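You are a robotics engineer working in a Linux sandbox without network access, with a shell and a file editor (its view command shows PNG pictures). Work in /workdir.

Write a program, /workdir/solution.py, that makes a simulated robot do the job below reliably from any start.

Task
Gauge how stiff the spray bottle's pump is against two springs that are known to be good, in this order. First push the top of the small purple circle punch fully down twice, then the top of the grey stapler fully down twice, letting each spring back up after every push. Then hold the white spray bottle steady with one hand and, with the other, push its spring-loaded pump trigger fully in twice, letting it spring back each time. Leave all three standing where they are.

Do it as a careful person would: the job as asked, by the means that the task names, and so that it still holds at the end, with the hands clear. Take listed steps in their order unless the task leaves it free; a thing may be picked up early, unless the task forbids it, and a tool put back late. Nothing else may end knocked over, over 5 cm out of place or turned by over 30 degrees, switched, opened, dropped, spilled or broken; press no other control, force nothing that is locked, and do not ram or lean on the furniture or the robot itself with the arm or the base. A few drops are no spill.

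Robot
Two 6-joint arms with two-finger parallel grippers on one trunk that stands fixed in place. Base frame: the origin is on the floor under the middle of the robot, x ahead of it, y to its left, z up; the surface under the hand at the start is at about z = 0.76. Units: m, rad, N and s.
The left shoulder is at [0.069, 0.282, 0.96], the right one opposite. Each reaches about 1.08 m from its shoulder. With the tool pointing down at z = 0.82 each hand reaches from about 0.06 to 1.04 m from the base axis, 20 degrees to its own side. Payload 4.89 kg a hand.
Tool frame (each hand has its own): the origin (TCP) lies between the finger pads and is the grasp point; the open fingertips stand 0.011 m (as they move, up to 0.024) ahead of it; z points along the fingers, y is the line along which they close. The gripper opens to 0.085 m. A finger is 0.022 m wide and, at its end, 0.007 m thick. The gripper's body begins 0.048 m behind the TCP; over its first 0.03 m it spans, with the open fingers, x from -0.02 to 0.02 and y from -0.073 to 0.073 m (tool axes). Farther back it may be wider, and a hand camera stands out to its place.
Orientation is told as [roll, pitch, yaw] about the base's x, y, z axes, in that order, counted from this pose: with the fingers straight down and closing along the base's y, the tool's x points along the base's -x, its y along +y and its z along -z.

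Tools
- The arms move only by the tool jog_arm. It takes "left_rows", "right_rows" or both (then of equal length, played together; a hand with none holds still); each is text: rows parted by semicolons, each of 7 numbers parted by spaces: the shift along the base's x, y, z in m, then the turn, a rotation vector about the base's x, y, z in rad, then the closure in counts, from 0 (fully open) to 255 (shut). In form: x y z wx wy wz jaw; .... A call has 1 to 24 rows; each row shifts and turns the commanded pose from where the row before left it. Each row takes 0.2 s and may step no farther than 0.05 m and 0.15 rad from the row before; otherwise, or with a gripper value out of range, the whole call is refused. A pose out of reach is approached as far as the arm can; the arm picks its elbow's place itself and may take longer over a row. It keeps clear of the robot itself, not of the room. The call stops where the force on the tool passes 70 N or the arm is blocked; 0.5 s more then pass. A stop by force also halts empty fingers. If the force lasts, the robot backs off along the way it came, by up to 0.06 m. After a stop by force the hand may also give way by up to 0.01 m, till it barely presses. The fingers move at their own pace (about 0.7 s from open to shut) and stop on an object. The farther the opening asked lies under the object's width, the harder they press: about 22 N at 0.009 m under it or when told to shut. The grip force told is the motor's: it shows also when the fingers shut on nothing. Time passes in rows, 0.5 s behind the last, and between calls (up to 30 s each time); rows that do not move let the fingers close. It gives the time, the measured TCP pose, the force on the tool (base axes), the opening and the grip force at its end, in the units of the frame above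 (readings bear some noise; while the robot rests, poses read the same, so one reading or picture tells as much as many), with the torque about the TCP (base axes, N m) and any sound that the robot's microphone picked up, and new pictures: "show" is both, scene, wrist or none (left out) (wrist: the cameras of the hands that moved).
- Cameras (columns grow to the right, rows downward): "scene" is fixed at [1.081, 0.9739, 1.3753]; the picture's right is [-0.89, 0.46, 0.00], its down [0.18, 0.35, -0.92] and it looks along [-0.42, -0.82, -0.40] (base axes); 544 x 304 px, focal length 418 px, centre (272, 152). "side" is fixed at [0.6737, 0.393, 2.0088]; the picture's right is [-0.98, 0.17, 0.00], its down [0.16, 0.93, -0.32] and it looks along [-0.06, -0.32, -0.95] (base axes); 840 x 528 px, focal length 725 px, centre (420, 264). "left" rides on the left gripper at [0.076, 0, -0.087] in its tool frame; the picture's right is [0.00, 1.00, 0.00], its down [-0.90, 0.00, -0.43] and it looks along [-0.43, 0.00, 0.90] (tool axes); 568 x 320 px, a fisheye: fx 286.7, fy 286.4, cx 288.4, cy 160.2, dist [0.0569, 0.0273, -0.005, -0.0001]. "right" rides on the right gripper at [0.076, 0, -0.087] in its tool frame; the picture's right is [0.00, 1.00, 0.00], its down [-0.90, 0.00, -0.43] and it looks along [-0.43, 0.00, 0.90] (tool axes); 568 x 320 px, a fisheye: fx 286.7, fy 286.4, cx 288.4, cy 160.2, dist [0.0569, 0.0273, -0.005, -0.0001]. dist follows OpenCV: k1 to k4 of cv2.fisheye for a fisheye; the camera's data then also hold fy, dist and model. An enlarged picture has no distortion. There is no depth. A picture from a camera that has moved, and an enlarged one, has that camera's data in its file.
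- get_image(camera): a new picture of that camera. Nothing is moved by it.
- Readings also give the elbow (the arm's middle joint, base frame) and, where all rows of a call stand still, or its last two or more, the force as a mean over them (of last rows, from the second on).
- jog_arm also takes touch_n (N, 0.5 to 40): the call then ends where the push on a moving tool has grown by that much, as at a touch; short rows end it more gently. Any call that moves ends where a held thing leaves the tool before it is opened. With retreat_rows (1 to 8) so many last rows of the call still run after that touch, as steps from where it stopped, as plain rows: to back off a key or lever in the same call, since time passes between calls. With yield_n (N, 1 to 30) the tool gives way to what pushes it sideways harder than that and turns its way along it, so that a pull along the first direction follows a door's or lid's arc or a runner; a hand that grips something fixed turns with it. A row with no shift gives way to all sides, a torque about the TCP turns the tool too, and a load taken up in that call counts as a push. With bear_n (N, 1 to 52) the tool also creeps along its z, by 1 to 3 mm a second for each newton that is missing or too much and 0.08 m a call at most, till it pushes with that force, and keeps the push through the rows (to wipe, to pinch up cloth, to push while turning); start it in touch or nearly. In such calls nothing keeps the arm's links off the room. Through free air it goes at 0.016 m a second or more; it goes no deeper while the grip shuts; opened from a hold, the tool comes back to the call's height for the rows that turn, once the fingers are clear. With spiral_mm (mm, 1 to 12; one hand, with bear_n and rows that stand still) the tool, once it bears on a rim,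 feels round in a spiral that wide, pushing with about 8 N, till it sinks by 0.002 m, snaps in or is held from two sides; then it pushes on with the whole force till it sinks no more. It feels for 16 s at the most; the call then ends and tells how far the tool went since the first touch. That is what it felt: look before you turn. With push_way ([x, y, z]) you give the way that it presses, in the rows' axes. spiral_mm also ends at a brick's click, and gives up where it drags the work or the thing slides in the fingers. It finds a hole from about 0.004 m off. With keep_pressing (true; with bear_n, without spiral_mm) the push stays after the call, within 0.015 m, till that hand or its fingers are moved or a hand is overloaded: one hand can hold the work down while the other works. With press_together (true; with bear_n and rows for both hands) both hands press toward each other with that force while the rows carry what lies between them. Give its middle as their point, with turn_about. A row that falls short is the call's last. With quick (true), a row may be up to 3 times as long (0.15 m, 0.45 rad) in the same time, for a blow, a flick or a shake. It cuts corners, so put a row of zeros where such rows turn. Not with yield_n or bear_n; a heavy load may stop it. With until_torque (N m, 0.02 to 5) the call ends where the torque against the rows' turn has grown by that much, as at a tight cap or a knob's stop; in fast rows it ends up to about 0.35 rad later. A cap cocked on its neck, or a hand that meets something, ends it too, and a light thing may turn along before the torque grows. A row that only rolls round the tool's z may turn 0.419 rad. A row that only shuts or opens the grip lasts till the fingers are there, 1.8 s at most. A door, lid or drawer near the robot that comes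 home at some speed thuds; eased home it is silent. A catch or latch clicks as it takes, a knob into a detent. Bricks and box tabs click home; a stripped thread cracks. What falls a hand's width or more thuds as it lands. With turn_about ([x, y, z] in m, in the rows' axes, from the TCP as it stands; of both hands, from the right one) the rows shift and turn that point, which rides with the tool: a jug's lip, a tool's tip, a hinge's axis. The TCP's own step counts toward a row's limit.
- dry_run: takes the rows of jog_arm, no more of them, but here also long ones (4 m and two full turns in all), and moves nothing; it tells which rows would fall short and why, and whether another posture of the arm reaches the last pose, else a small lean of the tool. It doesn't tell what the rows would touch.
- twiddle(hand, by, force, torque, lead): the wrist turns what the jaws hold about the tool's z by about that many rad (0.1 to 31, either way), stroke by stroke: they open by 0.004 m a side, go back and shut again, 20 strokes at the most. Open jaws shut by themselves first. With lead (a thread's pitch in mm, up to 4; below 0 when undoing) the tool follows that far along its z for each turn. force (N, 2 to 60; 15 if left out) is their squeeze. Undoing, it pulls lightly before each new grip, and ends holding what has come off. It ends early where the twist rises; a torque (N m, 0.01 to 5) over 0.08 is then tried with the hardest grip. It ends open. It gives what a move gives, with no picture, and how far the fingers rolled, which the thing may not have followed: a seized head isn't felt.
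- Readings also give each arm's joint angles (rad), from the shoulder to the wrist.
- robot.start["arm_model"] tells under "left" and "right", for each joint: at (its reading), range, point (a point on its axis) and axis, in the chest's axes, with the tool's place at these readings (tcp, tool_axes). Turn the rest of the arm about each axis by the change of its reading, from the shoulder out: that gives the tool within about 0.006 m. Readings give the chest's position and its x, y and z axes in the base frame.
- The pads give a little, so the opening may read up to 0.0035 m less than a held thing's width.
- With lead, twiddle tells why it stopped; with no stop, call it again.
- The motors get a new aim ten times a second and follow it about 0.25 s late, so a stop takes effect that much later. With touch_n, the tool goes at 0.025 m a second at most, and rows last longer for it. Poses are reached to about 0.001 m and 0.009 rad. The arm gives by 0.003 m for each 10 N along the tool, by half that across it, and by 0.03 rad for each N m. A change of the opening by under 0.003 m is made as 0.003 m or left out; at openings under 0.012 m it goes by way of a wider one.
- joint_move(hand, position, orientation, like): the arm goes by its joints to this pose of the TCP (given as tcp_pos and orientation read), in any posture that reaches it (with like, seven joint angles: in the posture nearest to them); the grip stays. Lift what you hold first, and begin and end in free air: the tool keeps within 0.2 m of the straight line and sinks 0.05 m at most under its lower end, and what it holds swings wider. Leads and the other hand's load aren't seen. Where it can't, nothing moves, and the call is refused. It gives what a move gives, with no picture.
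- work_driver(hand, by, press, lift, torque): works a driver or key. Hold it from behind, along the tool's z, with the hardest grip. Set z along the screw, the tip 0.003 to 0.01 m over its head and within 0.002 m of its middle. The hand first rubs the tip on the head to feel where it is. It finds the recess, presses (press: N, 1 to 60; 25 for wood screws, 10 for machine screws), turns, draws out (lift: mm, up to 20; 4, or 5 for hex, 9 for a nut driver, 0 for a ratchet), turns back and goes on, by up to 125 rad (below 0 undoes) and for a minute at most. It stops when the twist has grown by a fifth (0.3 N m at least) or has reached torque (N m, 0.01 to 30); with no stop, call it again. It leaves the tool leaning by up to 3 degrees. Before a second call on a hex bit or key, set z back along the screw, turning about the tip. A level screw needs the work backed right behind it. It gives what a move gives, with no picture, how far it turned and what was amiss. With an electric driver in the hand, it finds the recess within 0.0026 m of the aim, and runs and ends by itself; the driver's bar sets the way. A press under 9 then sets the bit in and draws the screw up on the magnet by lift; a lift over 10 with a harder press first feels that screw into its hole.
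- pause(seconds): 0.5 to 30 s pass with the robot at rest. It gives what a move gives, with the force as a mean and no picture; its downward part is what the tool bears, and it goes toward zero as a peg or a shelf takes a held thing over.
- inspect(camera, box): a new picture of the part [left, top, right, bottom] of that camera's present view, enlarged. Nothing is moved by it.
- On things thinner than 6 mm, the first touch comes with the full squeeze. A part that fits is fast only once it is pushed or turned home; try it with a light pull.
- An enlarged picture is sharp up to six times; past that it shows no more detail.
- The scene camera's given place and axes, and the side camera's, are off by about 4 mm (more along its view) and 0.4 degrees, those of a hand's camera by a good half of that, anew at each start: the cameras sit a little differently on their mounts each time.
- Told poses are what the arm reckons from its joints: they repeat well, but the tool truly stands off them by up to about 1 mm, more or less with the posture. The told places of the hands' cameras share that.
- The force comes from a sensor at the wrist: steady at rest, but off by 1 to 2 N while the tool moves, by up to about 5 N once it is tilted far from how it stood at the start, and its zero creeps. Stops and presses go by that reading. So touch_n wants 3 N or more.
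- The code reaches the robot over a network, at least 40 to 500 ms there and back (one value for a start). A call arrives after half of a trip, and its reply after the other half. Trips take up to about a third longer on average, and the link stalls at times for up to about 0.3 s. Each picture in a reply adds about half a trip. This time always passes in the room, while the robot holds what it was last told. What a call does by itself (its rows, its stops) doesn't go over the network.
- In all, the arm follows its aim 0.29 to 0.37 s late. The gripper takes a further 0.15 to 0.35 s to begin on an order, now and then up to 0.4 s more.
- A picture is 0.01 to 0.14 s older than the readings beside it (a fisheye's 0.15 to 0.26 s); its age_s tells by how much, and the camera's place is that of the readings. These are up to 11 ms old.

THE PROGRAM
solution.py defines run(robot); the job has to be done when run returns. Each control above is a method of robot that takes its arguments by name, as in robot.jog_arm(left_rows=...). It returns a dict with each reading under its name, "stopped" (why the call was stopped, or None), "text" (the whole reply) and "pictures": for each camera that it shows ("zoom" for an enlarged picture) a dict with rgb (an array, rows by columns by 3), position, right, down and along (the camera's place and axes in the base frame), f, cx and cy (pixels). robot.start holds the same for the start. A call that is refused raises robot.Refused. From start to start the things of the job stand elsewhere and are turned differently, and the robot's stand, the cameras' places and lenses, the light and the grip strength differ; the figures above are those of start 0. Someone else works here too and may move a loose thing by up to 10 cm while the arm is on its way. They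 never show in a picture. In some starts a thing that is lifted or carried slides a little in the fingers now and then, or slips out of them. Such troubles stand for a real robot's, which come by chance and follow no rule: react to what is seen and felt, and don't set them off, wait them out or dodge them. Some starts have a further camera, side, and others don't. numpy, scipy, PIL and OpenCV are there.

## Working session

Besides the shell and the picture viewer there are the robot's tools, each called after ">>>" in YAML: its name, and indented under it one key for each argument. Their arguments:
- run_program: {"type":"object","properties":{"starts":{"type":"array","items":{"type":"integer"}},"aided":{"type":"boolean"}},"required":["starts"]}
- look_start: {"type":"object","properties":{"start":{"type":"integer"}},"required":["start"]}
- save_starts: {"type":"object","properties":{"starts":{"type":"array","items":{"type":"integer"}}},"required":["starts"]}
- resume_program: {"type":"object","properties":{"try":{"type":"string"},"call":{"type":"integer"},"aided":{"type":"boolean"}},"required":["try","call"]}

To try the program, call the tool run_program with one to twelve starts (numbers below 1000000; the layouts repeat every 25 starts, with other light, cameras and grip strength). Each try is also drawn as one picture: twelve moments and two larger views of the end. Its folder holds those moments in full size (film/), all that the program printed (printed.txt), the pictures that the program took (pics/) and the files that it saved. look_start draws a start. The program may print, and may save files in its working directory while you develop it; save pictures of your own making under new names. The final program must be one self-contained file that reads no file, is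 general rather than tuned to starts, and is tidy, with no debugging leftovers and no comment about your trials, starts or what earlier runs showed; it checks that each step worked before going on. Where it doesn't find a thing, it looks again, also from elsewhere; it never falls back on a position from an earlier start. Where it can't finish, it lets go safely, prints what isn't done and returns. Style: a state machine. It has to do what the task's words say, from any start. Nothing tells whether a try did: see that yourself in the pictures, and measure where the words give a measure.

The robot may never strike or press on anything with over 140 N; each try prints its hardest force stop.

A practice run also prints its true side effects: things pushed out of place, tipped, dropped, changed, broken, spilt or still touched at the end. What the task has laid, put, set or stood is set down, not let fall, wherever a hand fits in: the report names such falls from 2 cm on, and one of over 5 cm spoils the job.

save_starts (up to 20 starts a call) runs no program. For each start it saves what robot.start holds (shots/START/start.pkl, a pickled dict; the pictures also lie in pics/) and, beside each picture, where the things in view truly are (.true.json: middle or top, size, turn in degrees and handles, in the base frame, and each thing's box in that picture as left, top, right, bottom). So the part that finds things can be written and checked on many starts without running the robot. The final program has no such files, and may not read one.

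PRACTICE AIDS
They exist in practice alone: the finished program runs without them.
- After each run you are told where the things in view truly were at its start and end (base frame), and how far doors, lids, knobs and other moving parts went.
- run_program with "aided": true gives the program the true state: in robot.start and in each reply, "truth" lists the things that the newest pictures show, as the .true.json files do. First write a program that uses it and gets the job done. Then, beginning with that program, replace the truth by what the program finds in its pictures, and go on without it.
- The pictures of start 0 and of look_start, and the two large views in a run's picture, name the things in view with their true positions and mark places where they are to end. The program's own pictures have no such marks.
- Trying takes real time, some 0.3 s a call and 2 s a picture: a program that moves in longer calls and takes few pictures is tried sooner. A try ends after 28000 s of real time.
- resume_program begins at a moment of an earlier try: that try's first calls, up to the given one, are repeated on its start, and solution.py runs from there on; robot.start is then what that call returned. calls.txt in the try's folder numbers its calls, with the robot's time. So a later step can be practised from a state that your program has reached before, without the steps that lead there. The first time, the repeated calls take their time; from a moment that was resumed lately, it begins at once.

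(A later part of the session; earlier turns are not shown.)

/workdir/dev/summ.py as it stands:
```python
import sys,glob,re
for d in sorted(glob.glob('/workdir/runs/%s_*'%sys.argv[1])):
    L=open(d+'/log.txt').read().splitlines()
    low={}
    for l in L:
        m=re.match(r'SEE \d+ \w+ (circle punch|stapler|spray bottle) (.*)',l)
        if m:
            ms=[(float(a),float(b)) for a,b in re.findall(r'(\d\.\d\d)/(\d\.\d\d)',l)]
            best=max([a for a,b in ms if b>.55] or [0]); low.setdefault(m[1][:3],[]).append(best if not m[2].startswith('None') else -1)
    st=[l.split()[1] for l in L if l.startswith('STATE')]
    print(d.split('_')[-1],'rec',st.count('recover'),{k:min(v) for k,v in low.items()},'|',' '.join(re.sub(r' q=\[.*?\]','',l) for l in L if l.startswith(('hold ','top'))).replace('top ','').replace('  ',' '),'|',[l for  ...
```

>>> run_program:
  starts: [302,304,305,306,307,308,309,311,312,313]
  aided: false

```text
start 302: the program ran to its end; ended at 311 s after 183 calls; force stops 0; side effects: none; picture: runs/011_start302/film.png
truly, at the start (base frame, m): punch lever middle [0.652, 0.0, 0.801], turned to -0.0 degrees (shut 0.0, open 8.0); stapler arm middle [0.655, 0.198, 0.801], turned to -0.0 degrees (shut 0.0, open 9.0); spray bottle middle [0.631, -0.384, 0.895], turned -161.0 degrees; spray bottle trigger middle [0.666, -0.373, 0.985], turned to -0.0 degrees (shut 0.0, open 20.0); stapler middle [0.655, 0.2, 0.776], turned -90.0 degrees; bone folder middle [0.843, 0.272, 0.763], turned -4.0 degrees; circle punch middle [0.655, 0.0, 0.775], turned -90.0 degrees; orange box blank middle [0.865, 0.385, 0.76], its own corners [[0.76, 0.451, 0.761], [0.754, 0.33, 0.761], [0.97, 0.319, 0.761], [0.976, 0.439, 0.761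]], 100% lying open; clear guide rail middle [0.967, 0.148, 0.813], turned to 91.0 degrees (shut 0.0, open 92.0); grid sheet middle [0.898, 0.001, 0.76], its own corners [[0.758, 0.217, 0.76], [0.758, -0.215, 0.76], [1.038, -0.215, 0.76], [1.038, 0.217, 0.76]], 100% lying open
truly, at the end (base frame, m): punch lever middle [0.653, 0.0, 0.801], turned to -0.0 degrees (shut 0.0, open 8.0); stapler arm middle [0.655, 0.197, 0.801], turned to -0.0 degrees (shut 0.0, open 9.0); spray bottle middle [0.63, -0.385, 0.895], turned -161.0 degrees; spray bottle trigger middle [0.665, -0.373, 0.985], turned to -0.0 degrees (shut 0.0, open 20.0)
truly, parts that move: punch lever turns from 0 (shut) to 8 (open) degrees: -0 at the start, -0 to 8.5 on the way, -0 at the end; stapler arm turns from 0 (shut) to 9 (open) degrees: -0 at the start, -0 to 9 on the way, -0 at the end; spray bottle trigger turns from 0 (shut) to 20 (open) degrees: -0 at the start, -0 to 20 on the way, -0 at the end; clear guide rail turns from 0 (shut) to 92 (open) degrees: 91 at the start, 91 to 91 on the way, 91 at the end; swing-out ruler turns from 88 (shut) to 0 (open) degrees: 0 at the start, 0 to 0 on the way, 0 at the end; punch ram slides from 0 (shut) to 11 (open) mm: -0 at the start, -0 to -0 on the way, -0 at the end; orange ink pad lid turns from 0 (shut) to 150 (open) degrees: -0 at the start, -0 to -0 on the way, -0 at the end
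circle punch: 2 full pushes of 11 mm, 15.2 N when fully in, 0.97 N/mm
stapler: 2 full pushes of 15 mm, 5.0 N when fully in, 0.21 N/mm
spray bottle: 2 full pushes of 10 mm, 12.5 N when fully in, 0.53 N/mm

start 304: the program ran to its end; ended at 310 s after 185 calls; force stops 0; side effects: none; picture: runs/011_start304/film.png
truly, at the start (base frame, m): punch lever middle [0.702, -0.05, 0.801], turned to -0.0 degrees (shut 0.0, open 8.0); stapler arm middle [0.705, 0.149, 0.801], turned to -0.0 degrees (shut 0.0, open 9.0); spray bottle middle [0.609, -0.523, 0.895], turned 17.0 degrees; spray bottle trigger middle [0.574, -0.533, 0.985], turned to -0.0 degrees (shut 0.0, open 20.0); stapler middle [0.705, 0.15, 0.776], turned -90.0 degrees; circle punch middle [0.705, -0.05, 0.775], turned -90.0 degrees; pulpboard coaster middle [0.835, -0.49, 0.761], turned -88.0 degrees; swing-out ruler middle [0.869, -0.212, 0.773], turned to 0.0 degrees (shut 88.0, open 0.0)
truly, at the end (base frame, m): punch lever middle [0.703, -0.05, 0.801], turned to -0.0 degrees (shut 0.0, open 8.0); stapler arm middle [0.705, 0.147, 0.801], turned to -0.0 degrees (shut 0.0, open 9.0); spray bottle middle [0.61, -0.522, 0.895], turned 17.0 degrees; spray bottle trigger middle [0.575, -0.533, 0.985], turned to -0.0 degrees (shut 0.0, open 20.0)
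truly, parts that move: punch lever turns from 0 (shut) to 8 (open) degrees: -0 at the start, -0 to 8.5 on the way, -0 at the end; stapler arm turns from 0 (shut) to 9 (open) degrees: -0 at the start, -0 to 9 on the way, -0 at the end; spray bottle trigger turns from 0 (shut) to 20 (open) degrees: -0 at the start, -0 to 20 on the way, -0 at the end; swing-out ruler turns from 88 (shut) to 0 (open) degrees: 0 at the start, 0 to 0 on the way, 0 at the end; clear guide rail turns from 0 (shut) to 92 (open) degrees: 91 at the start, 91 to 91 on the way, 91 at the end; punch ram slides from 0 (shut) to 11 (open) mm: -0 at the start, -0 to -0 on the way, -0 at the end
circle punch: 2 full pushes of 11 mm, 15.1 N when fully in, 0.87 N/mm
stapler: 2 full pushes of 16 mm, 5.2 N when fully in, 0.24 N/mm
spray bottle: 2 full pushes of 10 mm, 12.7 N when fully in, 0.59 N/mm

start 305: the program ran to its end; ended at 298 s after 177 calls; force stops 0; side effects: none; picture: runs/011_start305/film.png
truly, at the start (base frame, m): punch lever middle [0.652, 0.0, 0.801], turned to -0.0 degrees (shut 0.0, open 8.0); stapler arm middle [0.655, 0.199, 0.801], turned to -0.0 degrees (shut 0.0, open 9.0); spray bottle middle [0.6, -0.243, 0.895], turned -85.0 degrees; spray bottle trigger middle [0.596, -0.206, 0.985], turned to -0.0 degrees (shut 0.0, open 20.0); stapler middle [0.655, 0.2, 0.776], turned -90.0 degrees; pulpboard coaster middle [0.785, -0.44, 0.761], turned -88.0 degrees; circle punch middle [0.655, 0.0, 0.775], turned -90.0 degrees; rubber stamp middle [0.872, -0.455, 0.773], turned -81.0 degrees; swing-out ruler middle [0.819, -0.162, 0.773], turned to 0.0 degrees (shut 88.0, open 0.0); paper offcut middle [0.905, -0.321, 0.76], its own corners [[0.841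, -0.316, 0.76], [0.879, -0.38, 0.76], [0.969, -0.326, 0.76], [0.931, -0.262, 0.76]], 100% lying open; rubber stamp middle [0.857, -0.538, 0.773], turned -111.0 degrees; folded paper slip middle [0.917, -0.301, 0.769], its own corners [[0.874, -0.281, 0.762], [0.909, -0.348, 0.762], [0.911, -0.347, 0.763], [0.876, -0.281, 0.763]], 52% lying open; note card middle [0.782, -0.585, 0.76], its own corners [[0.747, -0.52, 0.76], [0.741, -0.646, 0.76], [0.817, -0.65, 0.76], [0.823, -0.524, 0.76]], 100% lying open; folded scrap paper middle [0.914, -0.312, 0.763], its own corners [[0.854, -0.289, 0.76], [0.906, -0.375, 0.76], [0.906, -0.374, 0.761], [0.855, -0.289, 0.761]], 51% lying open; bone folder middle [0.843, 0.272, 0.763], turned -4.0 degrees
truly, at the end (base frame, m): punch lever middle [0.653, -0.001, 0.801], turned to -0.0 degrees (shut 0.0, open 8.0); stapler arm middle [0.656, 0.197, 0.801], turned to -0.0 degrees (shut 0.0, open 9.0); spray bottle middle [0.601, -0.246, 0.895], turned -85.0 degrees; spray bottle trigger middle [0.598, -0.209, 0.985], turned to -0.0 degrees (shut 0.0, open 20.0)
truly, parts that move: punch lever turns from 0 (shut) to 8 (open) degrees: -0 at the start, -0 to 8.5 on the way, -0 at the end; stapler arm turns from 0 (shut) to 9 (open) degrees: -0 at the start, -0 to 9 on the way, -0 at the end; spray bottle trigger turns from 0 (shut) to 20 (open) degrees: -0 at the start, -0 to 20 on the way, -0 at the end; swing-out ruler turns from 88 (shut) to 0 (open) degrees: 0 at the start, 0 to 0 on the way, 0 at the end; clear guide rail turns from 0 (shut) to 92 (open) degrees: 91 at the start, 91 to 91 on the way, 91 at the end; punch ram slides from 0 (shut) to 11 (open) mm: -0 at the start, -0 to -0 on the way, -0 at the end
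circle punch: 2 full pushes of 11 mm, 15.6 N when fully in, 0.95 N/mm
stapler: 2 full pushes of 16 mm, 5.3 N when fully in, 0.27 N/mm
spray bottle: 2 full pushes of 11 mm, 11.2 N when fully in, 0.38 N/mm

start 306: the program ran to its end; ended at 311 s after 178 calls; force stops 0; side effects: none; picture: runs/011_start306/film.png
truly, at the start (base frame, m): punch lever middle [0.652, 0.0, 0.801], turned to -0.0 degrees (shut 0.0, open 8.0); stapler arm middle [0.655, 0.198, 0.801], turned to -0.0 degrees (shut 0.0, open 9.0); spray bottle middle [0.626, -0.316, 0.895], turned -100.0 degrees; spray bottle trigger middle [0.633, -0.28, 0.985], turned to -0.0 degrees (shut 0.0, open 20.0); stapler middle [0.655, 0.2, 0.776], turned -90.0 degrees; pulpboard coaster middle [0.785, -0.44, 0.761], turned -88.0 degrees; rubber stamp middle [0.872, -0.455, 0.773], turned -81.0 degrees; circle punch middle [0.655, 0.0, 0.775], turned -90.0 degrees; rubber stamp middle [0.857, -0.538, 0.773], turned -111.0 degrees; note card middle [0.782, -0.585, 0.76], its own corners [[0.747, -0.52, 0.76], [0.74, -0.647, 0.76], [0.817, -0.651, 0.76], [0.823, -0.524, 0.76]], 100% lying open; swing-out ruler middle [0.819, -0.162, 0.773], turned to 0.0 degrees (shut 88.0, open 0.0); paper offcut middle [0.905, -0.321, 0.76], its own corners [[0.841, -0.316, 0.76], [0.879, -0.38, 0.76], [0.969, -0.326, 0.76], [0.931, -0.262, 0.76]], 100% lying open; folded scrap paper middle [0.913, -0.312, 0.763], its own corners [[0.854, -0.289, 0.76], [0.906, -0.375, 0.76], [0.906, -0.375, 0.761], [0.855, -0.289, 0.761]], 51% lying open; folded paper slip middle [0.917, -0.301, 0.769], its own corners [[0.874, -0.282, 0.762], [0.909, -0.348, 0.762], [0.911, -0.347, 0.763], [0.876, -0.281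, 0.763]], 52% lying open; bone folder middle [0.843, 0.272, 0.763], turned -4.0 degrees; orange ink pad lid middle [0.958, -0.48, 0.776], turned to -0.0 degrees (shut 0.0, open 150.0)
truly, at the end (base frame, m): punch lever middle [0.653, -0.001, 0.801], turned to -0.0 degrees (shut 0.0, open 8.0); stapler arm middle [0.655, 0.197, 0.801], turned to -0.0 degrees (shut 0.0, open 9.0); spray bottle middle [0.626, -0.319, 0.895], turned -100.0 degrees; spray bottle trigger middle [0.633, -0.283, 0.985], turned to -0.0 degrees (shut 0.0, open 20.0)
truly, parts that move: punch lever turns from 0 (shut) to 8 (open) degrees: -0 at the start, -0 to 8.5 on the way, -0 at the end; stapler arm turns from 0 (shut) to 9 (open) degrees: -0 at the start, -0 to 9 on the way, -0 at the end; spray bottle trigger turns from 0 (shut) to 20 (open) degrees: -0 at the start, -0 to 20 on the way, -0 at the end; swing-out ruler turns from 88 (shut) to 0 (open) degrees: 0 at the start, 0 to 0 on the way, 0 at the end; orange ink pad lid turns from 0 (shut) to 150 (open) degrees: -0 at the start, -0 to -0 on the way, -0 at the end; clear guide rail turns from 0 (shut) to 92 (open) degrees: 91 at the start, 91 to 91 on the way, 91 at the end; punch ram slides from 0 (shut) to 11 (open) mm: -0 at the start, -0 to -0 on the way, -0 at the end
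circle punch: 2 full pushes of 11 mm, 15.0 N when fully in, 0.85 N/mm
stapler: 2 full pushes of 15 mm, 5.5 N when fully in, 0.27 N/mm
spray bottle: 2 full pushes of 11 mm, 11.6 N when fully in, 0.49 N/mm

start 307: the program ran to its end; ended at 328 s after 179 calls; force stops 0; side effects: none; picture: runs/011_start307/film.png
truly, at the start (base frame, m): punch lever middle [0.702, 0.05, 0.801], turned to -0.0 degrees (shut 0.0, open 8.0); stapler arm middle [0.705, 0.248, 0.801], turned to -0.0 degrees (shut 0.0, open 9.0); spray bottle middle [0.753, -0.222, 0.895], turned -75.0 degrees; spray bottle trigger middle [0.744, -0.186, 0.985], turned to -0.0 degrees (shut 0.0, open 20.0); pulpboard coaster middle [0.835, -0.39, 0.761], turned -88.0 degrees; stapler middle [0.705, 0.25, 0.776], turned -90.0 degrees; rubber stamp middle [0.922, -0.405, 0.773], turned -81.0 degrees; swing-out ruler middle [0.869, -0.112, 0.773], turned to 0.0 degrees (shut 88.0, open 0.0); note card middle [0.832, -0.535, 0.76], its own corners [[0.797, -0.47, 0.76], [0.791, -0.597, 0.76], [0.867, -0.601, 0.76], [0.873, -0.474, 0.76]], 100% lying open; rubber stamp middle [0.907, -0.488, 0.773], turned -111.0 degrees; paper offcut middle [0.955, -0.271, 0.76], its own corners [[0.891, -0.266, 0.76], [0.929, -0.33, 0.76], [1.019, -0.276, 0.76], [0.981, -0.212, 0.76]], 100% lying open; circle punch middle [0.705, 0.05, 0.775], turned -90.0 degrees; folded scrap paper middle [0.963, -0.262, 0.763], its own corners [[0.904, -0.239, 0.76], [0.956, -0.325, 0.76], [0.956, -0.325, 0.761], [0.905, -0.239, 0.761]], 51% lying open; folded paper slip middle [0.967, -0.251, 0.769], its own corners [[0.924, -0.232, 0.762], [0.959, -0.298, 0.762], [0.961, -0.297, 0.763], [0.926, -0.231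, 0.763]], 52% lying open; orange ink pad lid middle [1.008, -0.43, 0.776], turned to -0.0 degrees (shut 0.0, open 150.0); orange ink pad middle [1.01, -0.43, 0.767], turned -90.0 degrees
truly, at the end (base frame, m): punch lever middle [0.703, 0.05, 0.801], turned to -0.0 degrees (shut 0.0, open 8.0); stapler arm middle [0.705, 0.247, 0.801], turned to -0.0 degrees (shut 0.0, open 9.0); spray bottle middle [0.754, -0.223, 0.895], turned -74.0 degrees; spray bottle trigger middle [0.744, -0.188, 0.985], turned to -0.0 degrees (shut 0.0, open 20.0)
truly, parts that move: punch lever turns from 0 (shut) to 8 (open) degrees: -0 at the start, -0 to 8.5 on the way, -0 at the end; stapler arm turns from 0 (shut) to 9 (open) degrees: -0 at the start, -0 to 9 on the way, -0 at the end; spray bottle trigger turns from 0 (shut) to 20 (open) degrees: -0 at the start, -0 to 20 on the way, -0 at the end; swing-out ruler turns from 88 (shut) to 0 (open) degrees: 0 at the start, 0 to 0 on the way, 0 at the end; orange ink pad lid turns from 0 (shut) to 150 (open) degrees: -0 at the start, -0 to -0 on the way, -0 at the end; clear guide rail turns from 0 (shut) to 92 (open) degrees: 91 at the start, 91 to 91 on the way, 91 at the end; punch ram slides from 0 (shut) to 11 (open) mm: -0 at the start, -0 to -0 on the way, -0 at the end
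circle punch: 2 full pushes of 11 mm, 15.8 N when fully in, 0.99 N/mm
stapler: 2 full pushes of 16 mm, 5.0 N when fully in, 0.18 N/mm
spray bottle: 2 full pushes of 11 mm, 11.9 N when fully in, 0.45 N/mm

start 308: the program ran to its end; ended at 293 s after 173 calls; force stops 0; side effects: none; picture: runs/011_start308/film.png
truly, at the start (base frame, m): punch lever middle [0.652, 0.0, 0.801], turned to -0.0 degrees (shut 0.0, open 8.0); stapler arm middle [0.655, 0.198, 0.801], turned to -0.0 degrees (shut 0.0, open 9.0); spray bottle middle [0.533, -0.427, 0.895], turned -31.0 degrees; spray bottle trigger middle [0.501, -0.408, 0.985], turned to -0.0 degrees (shut 0.0, open 20.0); stapler middle [0.655, 0.2, 0.776], turned -90.0 degrees; punch ram middle [0.63, 0.0, 0.785], slid to -0.0 (shut 0.0, open 0.011); circle punch middle [0.655, 0.0, 0.775], turned -90.0 degrees; pulpboard coaster middle [0.785, -0.44, 0.761], turned -88.0 degrees; swing-out ruler middle [0.819, -0.162, 0.773], turned to 0.0 degrees (shut 88.0, open 0.0); rubber stamp middle [0.872, -0.455, 0.773], turned -81.0 degrees; bone folder middle [0.843, 0.272, 0.763], turned -4.0 degrees; paper offcut middle [0.905, -0.321, 0.76], its own corners [[0.841, -0.316, 0.76], [0.879, -0.38, 0.76], [0.969, -0.326, 0.76], [0.931, -0.262, 0.76]], 100% lying open; note card middle [0.782, -0.585, 0.76], its own corners [[0.747, -0.52, 0.76], [0.74, -0.647, 0.76], [0.817, -0.651, 0.76], [0.823, -0.524, 0.76]], 100% lying open; folded paper slip middle [0.917, -0.301, 0.769], its own corners [[0.874, -0.282, 0.762], [0.909, -0.348, 0.762], [0.911, -0.347, 0.763], [0.876, -0.281, 0.763]], 52% lying open; folded scrap paper middle [0.913, -0.312, 0.763], its own corners [[0.854, -0.289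, 0.76], [0.906, -0.375, 0.76], [0.906, -0.375, 0.761], [0.855, -0.289, 0.761]], 51% lying open; rubber stamp middle [0.857, -0.538, 0.773], turned -111.0 degrees
truly, at the end (base frame, m): punch lever middle [0.652, 0.0, 0.801], turned to -0.0 degrees (shut 0.0, open 8.0); stapler arm middle [0.655, 0.197, 0.801], turned to -0.0 degrees (shut 0.0, open 9.0); spray bottle middle [0.536, -0.429, 0.895], turned -31.0 degrees; spray bottle trigger middle [0.504, -0.41, 0.985], turned to -0.0 degrees (shut 0.0, open 20.0)
truly, parts that move: punch lever turns from 0 (shut) to 8 (open) degrees: -0 at the start, -0 to 8.5 on the way, -0 at the end; stapler arm turns from 0 (shut) to 9 (open) degrees: -0 at the start, -0 to 9 on the way, -0 at the end; spray bottle trigger turns from 0 (shut) to 20 (open) degrees: -0 at the start, -0 to 20 on the way, -0 at the end; punch ram slides from 0 (shut) to 11 (open) mm: -0 at the start, -0 to 9.5 on the way, -0 at the end; swing-out ruler turns from 88 (shut) to 0 (open) degrees: 0 at the start, 0 to 0 on the way, 0 at the end; clear guide rail turns from 0 (shut) to 92 (open) degrees: 91 at the start, 91 to 91 on the way, 91 at the end
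circle punch: 2 full pushes of 11 mm, 15.5 N when fully in, 0.93 N/mm
stapler: 2 full pushes of 15 mm, 5.1 N when fully in, 0.23 N/mm
spray bottle: 2 full pushes of 11 mm, 11.7 N when fully in, 0.44 N/mm

start 309: the program ran to its end; ended at 316 s after 182 calls; force stops 0; side effects: none; picture: runs/011_start309/film.png
truly, at the start (base frame, m): punch lever middle [0.652, -0.05, 0.801], turned to -0.0 degrees (shut 0.0, open 8.0); stapler arm middle [0.655, 0.148, 0.801], turned to -0.0 degrees (shut 0.0, open 9.0); spray bottle middle [0.688, -0.399, 0.895], turned -104.0 degrees; spray bottle trigger middle [0.696, -0.363, 0.985], turned to -0.0 degrees (shut 0.0, open 20.0); stapler middle [0.655, 0.15, 0.776], turned -90.0 degrees; bone folder middle [0.843, 0.222, 0.763], turned -4.0 degrees; circle punch middle [0.655, -0.05, 0.775], turned -90.0 degrees; pulpboard coaster middle [0.785, -0.49, 0.761], turned -88.0 degrees; orange box blank middle [0.865, 0.335, 0.76], its own corners [[0.76, 0.401, 0.761], [0.754, 0.28, 0.761], [0.97, 0.269, 0.761], [0.976, 0.389, 0.761]], 100% lying open; swing-out ruler middle [0.819, -0.212, 0.773], turned to 0.0 degrees (shut 88.0, open 0.0); clear guide rail middle [0.967, 0.098, 0.813], turned to 91.0 degrees (shut 0.0, open 92.0); rubber stamp middle [0.872, -0.505, 0.773], turned -81.0 degrees; paper offcut middle [0.905, -0.371, 0.76], its own corners [[0.841, -0.366, 0.76], [0.879, -0.43, 0.76], [0.969, -0.376, 0.76], [0.931, -0.312, 0.76]], 100% lying open; folded paper slip middle [0.917, -0.351, 0.769], its own corners [[0.874, -0.332, 0.762], [0.909, -0.398, 0.762], [0.911, -0.397, 0.763], [0.876, -0.331, 0.763]], 52% lying open; folded scrap paper middle [0.913, -0.362, 0.763], its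 own corners [[0.854, -0.339, 0.76], [0.906, -0.425, 0.76], [0.906, -0.425, 0.761], [0.855, -0.339, 0.761]], 51% lying open; rubber stamp middle [0.857, -0.588, 0.773], turned -111.0 degrees
truly, at the end (base frame, m): punch lever middle [0.654, -0.051, 0.801], turned to -0.0 degrees (shut 0.0, open 8.0); stapler arm middle [0.655, 0.147, 0.801], turned to -0.0 degrees (shut 0.0, open 9.0); spray bottle middle [0.686, -0.4, 0.895], turned -104.0 degrees; spray bottle trigger middle [0.695, -0.364, 0.985], turned to -0.0 degrees (shut 0.0, open 20.0)
truly, parts that move: punch lever turns from 0 (shut) to 8 (open) degrees: -0 at the start, -0 to 8.5 on the way, -0 at the end; stapler arm turns from 0 (shut) to 9 (open) degrees: -0 at the start, -0 to 9 on the way, -0 at the end; spray bottle trigger turns from 0 (shut) to 20 (open) degrees: -0 at the start, -0 to 20 on the way, -0 at the end; swing-out ruler turns from 88 (shut) to 0 (open) degrees: 0 at the start, 0 to 0 on the way, 0 at the end; clear guide rail turns from 0 (shut) to 92 (open) degrees: 91 at the start, 91 to 91 on the way, 91 at the end; punch ram slides from 0 (shut) to 11 (open) mm: -0 at the start, -0 to -0 on the way, -0 at the end; orange ink pad lid turns from 0 (shut) to 150 (open) degrees: -0 at the start, -0 to -0 on the way, -0 at the end
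circle punch: 2 full pushes of 11 mm, 15.8 N when fully in, 0.91 N/mm
stapler: 2 full pushes of 16 mm, 5.5 N when fully in, 0.22 N/mm
spray bottle: 2 full pushes of 11 mm, 12.5 N when fully in, 0.56 N/mm

start 311: the program ran to its end; ended at 296 s after 179 calls; force stops 0; side effects: none; picture: runs/011_start311/film.png
truly, at the start (base frame, m): punch lever middle [0.602, -0.05, 0.801], turned to -0.0 degrees (shut 0.0, open 8.0); stapler arm middle [0.605, 0.148, 0.801], turned to -0.0 degrees (shut 0.0, open 9.0); spray bottle middle [0.618, -0.233, 0.895], turned -113.0 degrees; spray bottle trigger middle [0.632, -0.199, 0.985], turned to -0.0 degrees (shut 0.0, open 20.0); pulpboard coaster middle [0.735, -0.49, 0.761], turned -88.0 degrees; swing-out ruler middle [0.769, -0.212, 0.773], turned to 0.0 degrees (shut 88.0, open 0.0); rubber stamp middle [0.822, -0.505, 0.773], turned -81.0 degrees; paper offcut middle [0.855, -0.371, 0.76], its own corners [[0.791, -0.366, 0.76], [0.829, -0.43, 0.76], [0.919, -0.376, 0.76], [0.881, -0.312, 0.76]], 100% lying open; folded paper slip middle [0.867, -0.351, 0.769], its own corners [[0.824, -0.332, 0.762], [0.859, -0.398, 0.762], [0.861, -0.397, 0.763], [0.826, -0.331, 0.763]], 52% lying open; folded scrap paper middle [0.863, -0.362, 0.763], its own corners [[0.804, -0.339, 0.76], [0.856, -0.425, 0.76], [0.856, -0.425, 0.761], [0.805, -0.339, 0.761]], 51% lying open; stapler middle [0.605, 0.15, 0.776], turned -90.0 degrees; rubber stamp middle [0.807, -0.588, 0.773], turned -111.0 degrees; note card middle [0.732, -0.635, 0.76], its own corners [[0.697, -0.57, 0.76], [0.69, -0.697, 0.76], [0.767, -0.701, 0.76], [0.773, -0.574, 0.76]], 100% lying open; orange ink pad lid middle [0.908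, -0.53, 0.776], turned to -0.0 degrees (shut 0.0, open 150.0); bone folder middle [0.793, 0.222, 0.763], turned -4.0 degrees; orange ink pad middle [0.91, -0.53, 0.767], turned -90.0 degrees
truly, at the end (base frame, m): punch lever middle [0.603, -0.05, 0.801], turned to -0.0 degrees (shut 0.0, open 8.0); stapler arm middle [0.605, 0.147, 0.801], turned to -0.0 degrees (shut 0.0, open 9.0); spray bottle middle [0.618, -0.235, 0.895], turned -113.0 degrees; spray bottle trigger middle [0.633, -0.201, 0.985], turned to -0.0 degrees (shut 0.0, open 20.0)
truly, parts that move: punch lever turns from 0 (shut) to 8 (open) degrees: -0 at the start, -0 to 8.5 on the way, -0 at the end; stapler arm turns from 0 (shut) to 9 (open) degrees: -0 at the start, -0 to 9 on the way, -0 at the end; spray bottle trigger turns from 0 (shut) to 20 (open) degrees: -0 at the start, -0 to 20 on the way, -0 at the end; swing-out ruler turns from 88 (shut) to 0 (open) degrees: 0 at the start, 0 to 0 on the way, 0 at the end; orange ink pad lid turns from 0 (shut) to 150 (open) degrees: -0 at the start, -0 to -0 on the way, -0 at the end; clear guide rail turns from 0 (shut) to 92 (open) degrees: 91 at the start, 91 to 91 on the way, 91 at the end; punch ram slides from 0 (shut) to 11 (open) mm: -0 at the start, -0 to -0 on the way, -0 at the end
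circle punch: 2 full pushes of 11 mm, 15.4 N when fully in, 0.99 N/mm
stapler: 2 full pushes of 15 mm, 5.8 N when fully in, 0.25 N/mm
spray bottle: 2 full pushes of 12 mm, 11.3 N when fully in, 0.41 N/mm

start 312: the program ran to its end; ended at 319 s after 177 calls; force stops 0; side effects: none; picture: runs/011_start312/film.png
truly, at the start (base frame, m): punch lever middle [0.602, 0.0, 0.801], turned to -0.0 degrees (shut 0.0, open 8.0); stapler arm middle [0.605, 0.198, 0.801], turned to -0.0 degrees (shut 0.0, open 9.0); spray bottle middle [0.598, -0.18, 0.895], turned 31.0 degrees; spray bottle trigger middle [0.566, -0.199, 0.985], turned to -0.0 degrees (shut 0.0, open 20.0); stapler middle [0.605, 0.2, 0.776], turned -90.0 degrees; bone folder middle [0.793, 0.272, 0.763], turned -4.0 degrees; orange box blank middle [0.815, 0.385, 0.76], its own corners [[0.71, 0.451, 0.761], [0.704, 0.33, 0.761], [0.92, 0.319, 0.761], [0.926, 0.439, 0.761]], 100% lying open; circle punch middle [0.605, 0.0, 0.775], turned -90.0 degrees; swing-out ruler middle [0.769, -0.162, 0.773], turned to 0.0 degrees (shut 88.0, open 0.0); clear guide rail middle [0.917, 0.148, 0.813], turned to 91.0 degrees (shut 0.0, open 92.0); scored card base middle [0.81, 0.545, 0.76], its own corners [[0.7, 0.611, 0.761], [0.705, 0.471, 0.761], [0.92, 0.479, 0.761], [0.916, 0.618, 0.761]], 100% lying open; pulpboard coaster middle [0.735, -0.44, 0.761], turned -88.0 degrees; glue stick cap middle [0.99, 0.47, 0.839], turned -70.0 degrees; paper offcut middle [0.855, -0.321, 0.76], its own corners [[0.791, -0.316, 0.76], [0.829, -0.38, 0.76], [0.919, -0.326, 0.76], [0.881, -0.262, 0.76]], 100% lying open; folded paper slip middle [0.867, -0.301, 0.769], its own corners [[0.824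, -0.282, 0.762], [0.859, -0.348, 0.762], [0.861, -0.347, 0.763], [0.826, -0.281, 0.763]], 52% lying open; folded scrap paper middle [0.863, -0.312, 0.763], its own corners [[0.804, -0.289, 0.76], [0.856, -0.375, 0.76], [0.856, -0.375, 0.761], [0.805, -0.289, 0.761]], 51% lying open
truly, at the end (base frame, m): punch lever middle [0.603, 0.0, 0.801], turned to -0.0 degrees (shut 0.0, open 8.0); stapler arm middle [0.605, 0.197, 0.801], turned to -0.0 degrees (shut 0.0, open 9.0); spray bottle middle [0.599, -0.18, 0.895], turned 31.0 degrees; spray bottle trigger middle [0.567, -0.198, 0.985], turned to -0.0 degrees (shut 0.0, open 20.0)
truly, parts that move: punch lever turns from 0 (shut) to 8 (open) degrees: -0 at the start, -0 to 8.5 on the way, -0 at the end; stapler arm turns from 0 (shut) to 9 (open) degrees: -0 at the start, -0 to 9 on the way, -0 at the end; spray bottle trigger turns from 0 (shut) to 20 (open) degrees: -0 at the start, -0 to 20 on the way, -0 at the end; swing-out ruler turns from 88 (shut) to 0 (open) degrees: 0 at the start, 0 to 0 on the way, 0 at the end; clear guide rail turns from 0 (shut) to 92 (open) degrees: 91 at the start, 91 to 91 on the way, 91 at the end; punch ram slides from 0 (shut) to 11 (open) mm: -0 at the start, -0 to -0 on the way, -0 at the end
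circle punch: 2 full pushes of 11 mm, 14.3 N when fully in, 0.79 N/mm
stapler: 2 full pushes of 14 mm, 5.0 N when fully in, 0.17 N/mm
spray bottle: 2 full pushes of 12 mm, 10.9 N when fully in, 0.32 N/mm

start 313: the program ran to its end; ended at 346 s after 177 calls; force stops 0; side effects: none; picture: runs/011_start313/film.png
truly, at the start (base frame, m): punch lever middle [0.602, 0.0, 0.801], turned to -0.0 degrees (shut 0.0, open 8.0); stapler arm middle [0.605, 0.198, 0.801], turned to -0.0 degrees (shut 0.0, open 9.0); spray bottle middle [0.519, -0.297, 0.895], turned -94.0 degrees; spray bottle trigger middle [0.521, -0.26, 0.985], turned to -0.0 degrees (shut 0.0, open 20.0); stapler middle [0.605, 0.2, 0.776], turned -90.0 degrees; pulpboard coaster middle [0.735, -0.44, 0.761], turned -88.0 degrees; swing-out ruler middle [0.769, -0.162, 0.773], turned to 0.0 degrees (shut 88.0, open 0.0); bone folder middle [0.793, 0.272, 0.763], turned -4.0 degrees; circle punch middle [0.605, 0.0, 0.775], turned -90.0 degrees; rubber stamp middle [0.822, -0.455, 0.773], turned -81.0 degrees; paper offcut middle [0.855, -0.321, 0.76], its own corners [[0.791, -0.316, 0.76], [0.829, -0.38, 0.76], [0.919, -0.326, 0.76], [0.881, -0.262, 0.76]], 100% lying open; folded paper slip middle [0.867, -0.301, 0.769], its own corners [[0.824, -0.282, 0.762], [0.859, -0.348, 0.762], [0.861, -0.347, 0.763], [0.826, -0.281, 0.763]], 52% lying open; folded scrap paper middle [0.863, -0.312, 0.763], its own corners [[0.804, -0.289, 0.76], [0.856, -0.375, 0.76], [0.856, -0.375, 0.761], [0.805, -0.289, 0.761]], 51% lying open; orange box blank middle [0.815, 0.385, 0.76], its own corners [[0.71, 0.451, 0.761], [0.704, 0.33, 0.761], [0.92, 0.319, 0.761], [0.926, 0.439,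 0.761]], 100% lying open; rubber stamp middle [0.807, -0.538, 0.773], turned -111.0 degrees; note card middle [0.732, -0.585, 0.76], its own corners [[0.697, -0.52, 0.76], [0.69, -0.647, 0.76], [0.767, -0.651, 0.76], [0.773, -0.524, 0.76]], 100% lying open
truly, at the end (base frame, m): punch lever middle [0.603, -0.001, 0.801], turned to -0.0 degrees (shut 0.0, open 8.0); stapler arm middle [0.605, 0.197, 0.801], turned to -0.0 degrees (shut 0.0, open 9.0); spray bottle middle [0.519, -0.301, 0.895], turned -94.0 degrees; spray bottle trigger middle [0.521, -0.264, 0.985], turned to -0.0 degrees (shut 0.0, open 20.0)
truly, parts that move: punch lever turns from 0 (shut) to 8 (open) degrees: -0 at the start, -0 to 8.5 on the way, -0 at the end; stapler arm turns from 0 (shut) to 9 (open) degrees: -0 at the start, -0 to 9 on the way, -0 at the end; spray bottle trigger turns from 0 (shut) to 20 (open) degrees: -0 at the start, -0 to 20 on the way, -0 at the end; swing-out ruler turns from 88 (shut) to 0 (open) degrees: 0 at the start, 0 to 0 on the way, 0 at the end; clear guide rail turns from 0 (shut) to 92 (open) degrees: 91 at the start, 91 to 91 on the way, 91 at the end; punch ram slides from 0 (shut) to 11 (open) mm: -0 at the start, -0 to -0 on the way, -0 at the end
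circle punch: 2 full pushes of 11 mm, 15.5 N when fully in, 0.92 N/mm
stapler: 2 full pushes of 15 mm, 5.2 N when fully in, 0.26 N/mm
spray bottle: 2 full pushes of 11 mm, 12.3 N when fully in, 0.47 N/mm
```

```bash
cd /workdir/dev; ls; python3 summ.py 011 | head -80
```

```text
allviews.py
base0.py
dbg.py
ex1.py
ex2.py
ex3.py
eyes_stub.py
force_carry.py
mk.py
mk_aided.sh
o1.txt
ov.py
p1_geom.py
p2_things.py
p3_arm.py
p4_plan.py
p5_see.py
p5_stub.py
p6_rig.py
p7_job.py
recs.py
rect.py
sc_a.png
sc_b.png
sd.png
summ.py
t_false.py
t_flip.py
t_kin.py
t_map.py
t_moved.py
t_n.py
t_near.py
t_paste.py
t_plan.py
t_see.py
t_shape.py
t_starts.py
t_wide.py
tr.py
v.png
v2.png
start302 rec 0 {'spr': 0.68, 'cir': 0.8, 'sta': 0.8} | left hd  0 pit 90 c0.04 left hd  0 pit 90 c0.00 hold right hd  0 pit 75 c0.01 push left hd-112 pit 18 c1.16 | [] clicks 4
start304 rec 0 {'spr': 0.73, 'cir': 0.72, 'sta': 0.77} | left hd  0 pit 90 c0.04 left hd  0 pit 90 c0.00 hold right hd  0 pit 75 c0.01 push left hd 112 pit 18 c1.32 | [] clicks 4
start305 rec 0 {'spr': 0.78, 'cir': 0.78, 'sta': 0.79} | left hd  0 pit 90 c0.04 left hd  0 pit 90 c0.00 hold right hd  0 pit 75 c0.06 push left hd-173 pit 18 c0.06 | [] clicks 4
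start306 rec 0 {'spr': 0.74, 'cir': 0.78, 'sta': 0.79} | left hd  0 pit 90 c0.04 left hd  0 pit 90 c0.00 hold right hd  0 pit 75 c0.07 push left hd-158 pit 18 c0.13 | [] clicks 4
start307 rec 0 {'spr': 0.57, 'cir': 0.76, 'sta': 0.8} | left hd  0 pit 90 c0.04 left hd  0 pit 90 c0.00 hold right hd  0 pit 75 c0.05 push left hd-173 pit 18 c0.04 | [] clicks 4
start308 rec 0 {'spr': 0.65, 'cir': 0.73, 'sta': 0.8} | left hd  0 pit 90 c0.04 left hd  0 pit 90 c0.00 hold right hd  0 pit 75 c0.00 push left hd 172 pit 18 c0.03 | [] clicks 4
start309 rec 0 {'spr': 0.66, 'cir': 0.77, 'sta': 0.76} | left hd  0 pit 90 c0.03 left hd  0 pit 90 c0.00 hold right hd  0 pit 75 c0.07 push left hd-158 pit 18 c0.13 | [] clicks 4
start311 rec 0 {'spr': 0.68, 'cir': 0.81, 'sta': 0.81} | left hd  0 pit 90 c0.03 left hd  0 pit 90 c0.00 hold right hd  0 pit 75 c0.04 push left hd-150 pit 24 c0.28 | [] clicks 4
start312 rec 0 {'spr': 0.63, 'cir': 0.7, 'sta': 0.76} | left hd  0 pit 90 c0.04 left hd  0 pit 90 c0.00 hold right hd  0 pit 90 c0.05 push left hd 150 pit 24 c0.24 | [] clicks 4
start313 rec 0 {'spr': 0.82, 'cir': 0.8, 'sta': 0.76} | left hd  0 pit 90 c0.04 left hd  0 pit 90 c0.00 hold right hd  0 pit 75 c0.06 push left hd-165 pit 18 c0.07 | [] clicks 4
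```

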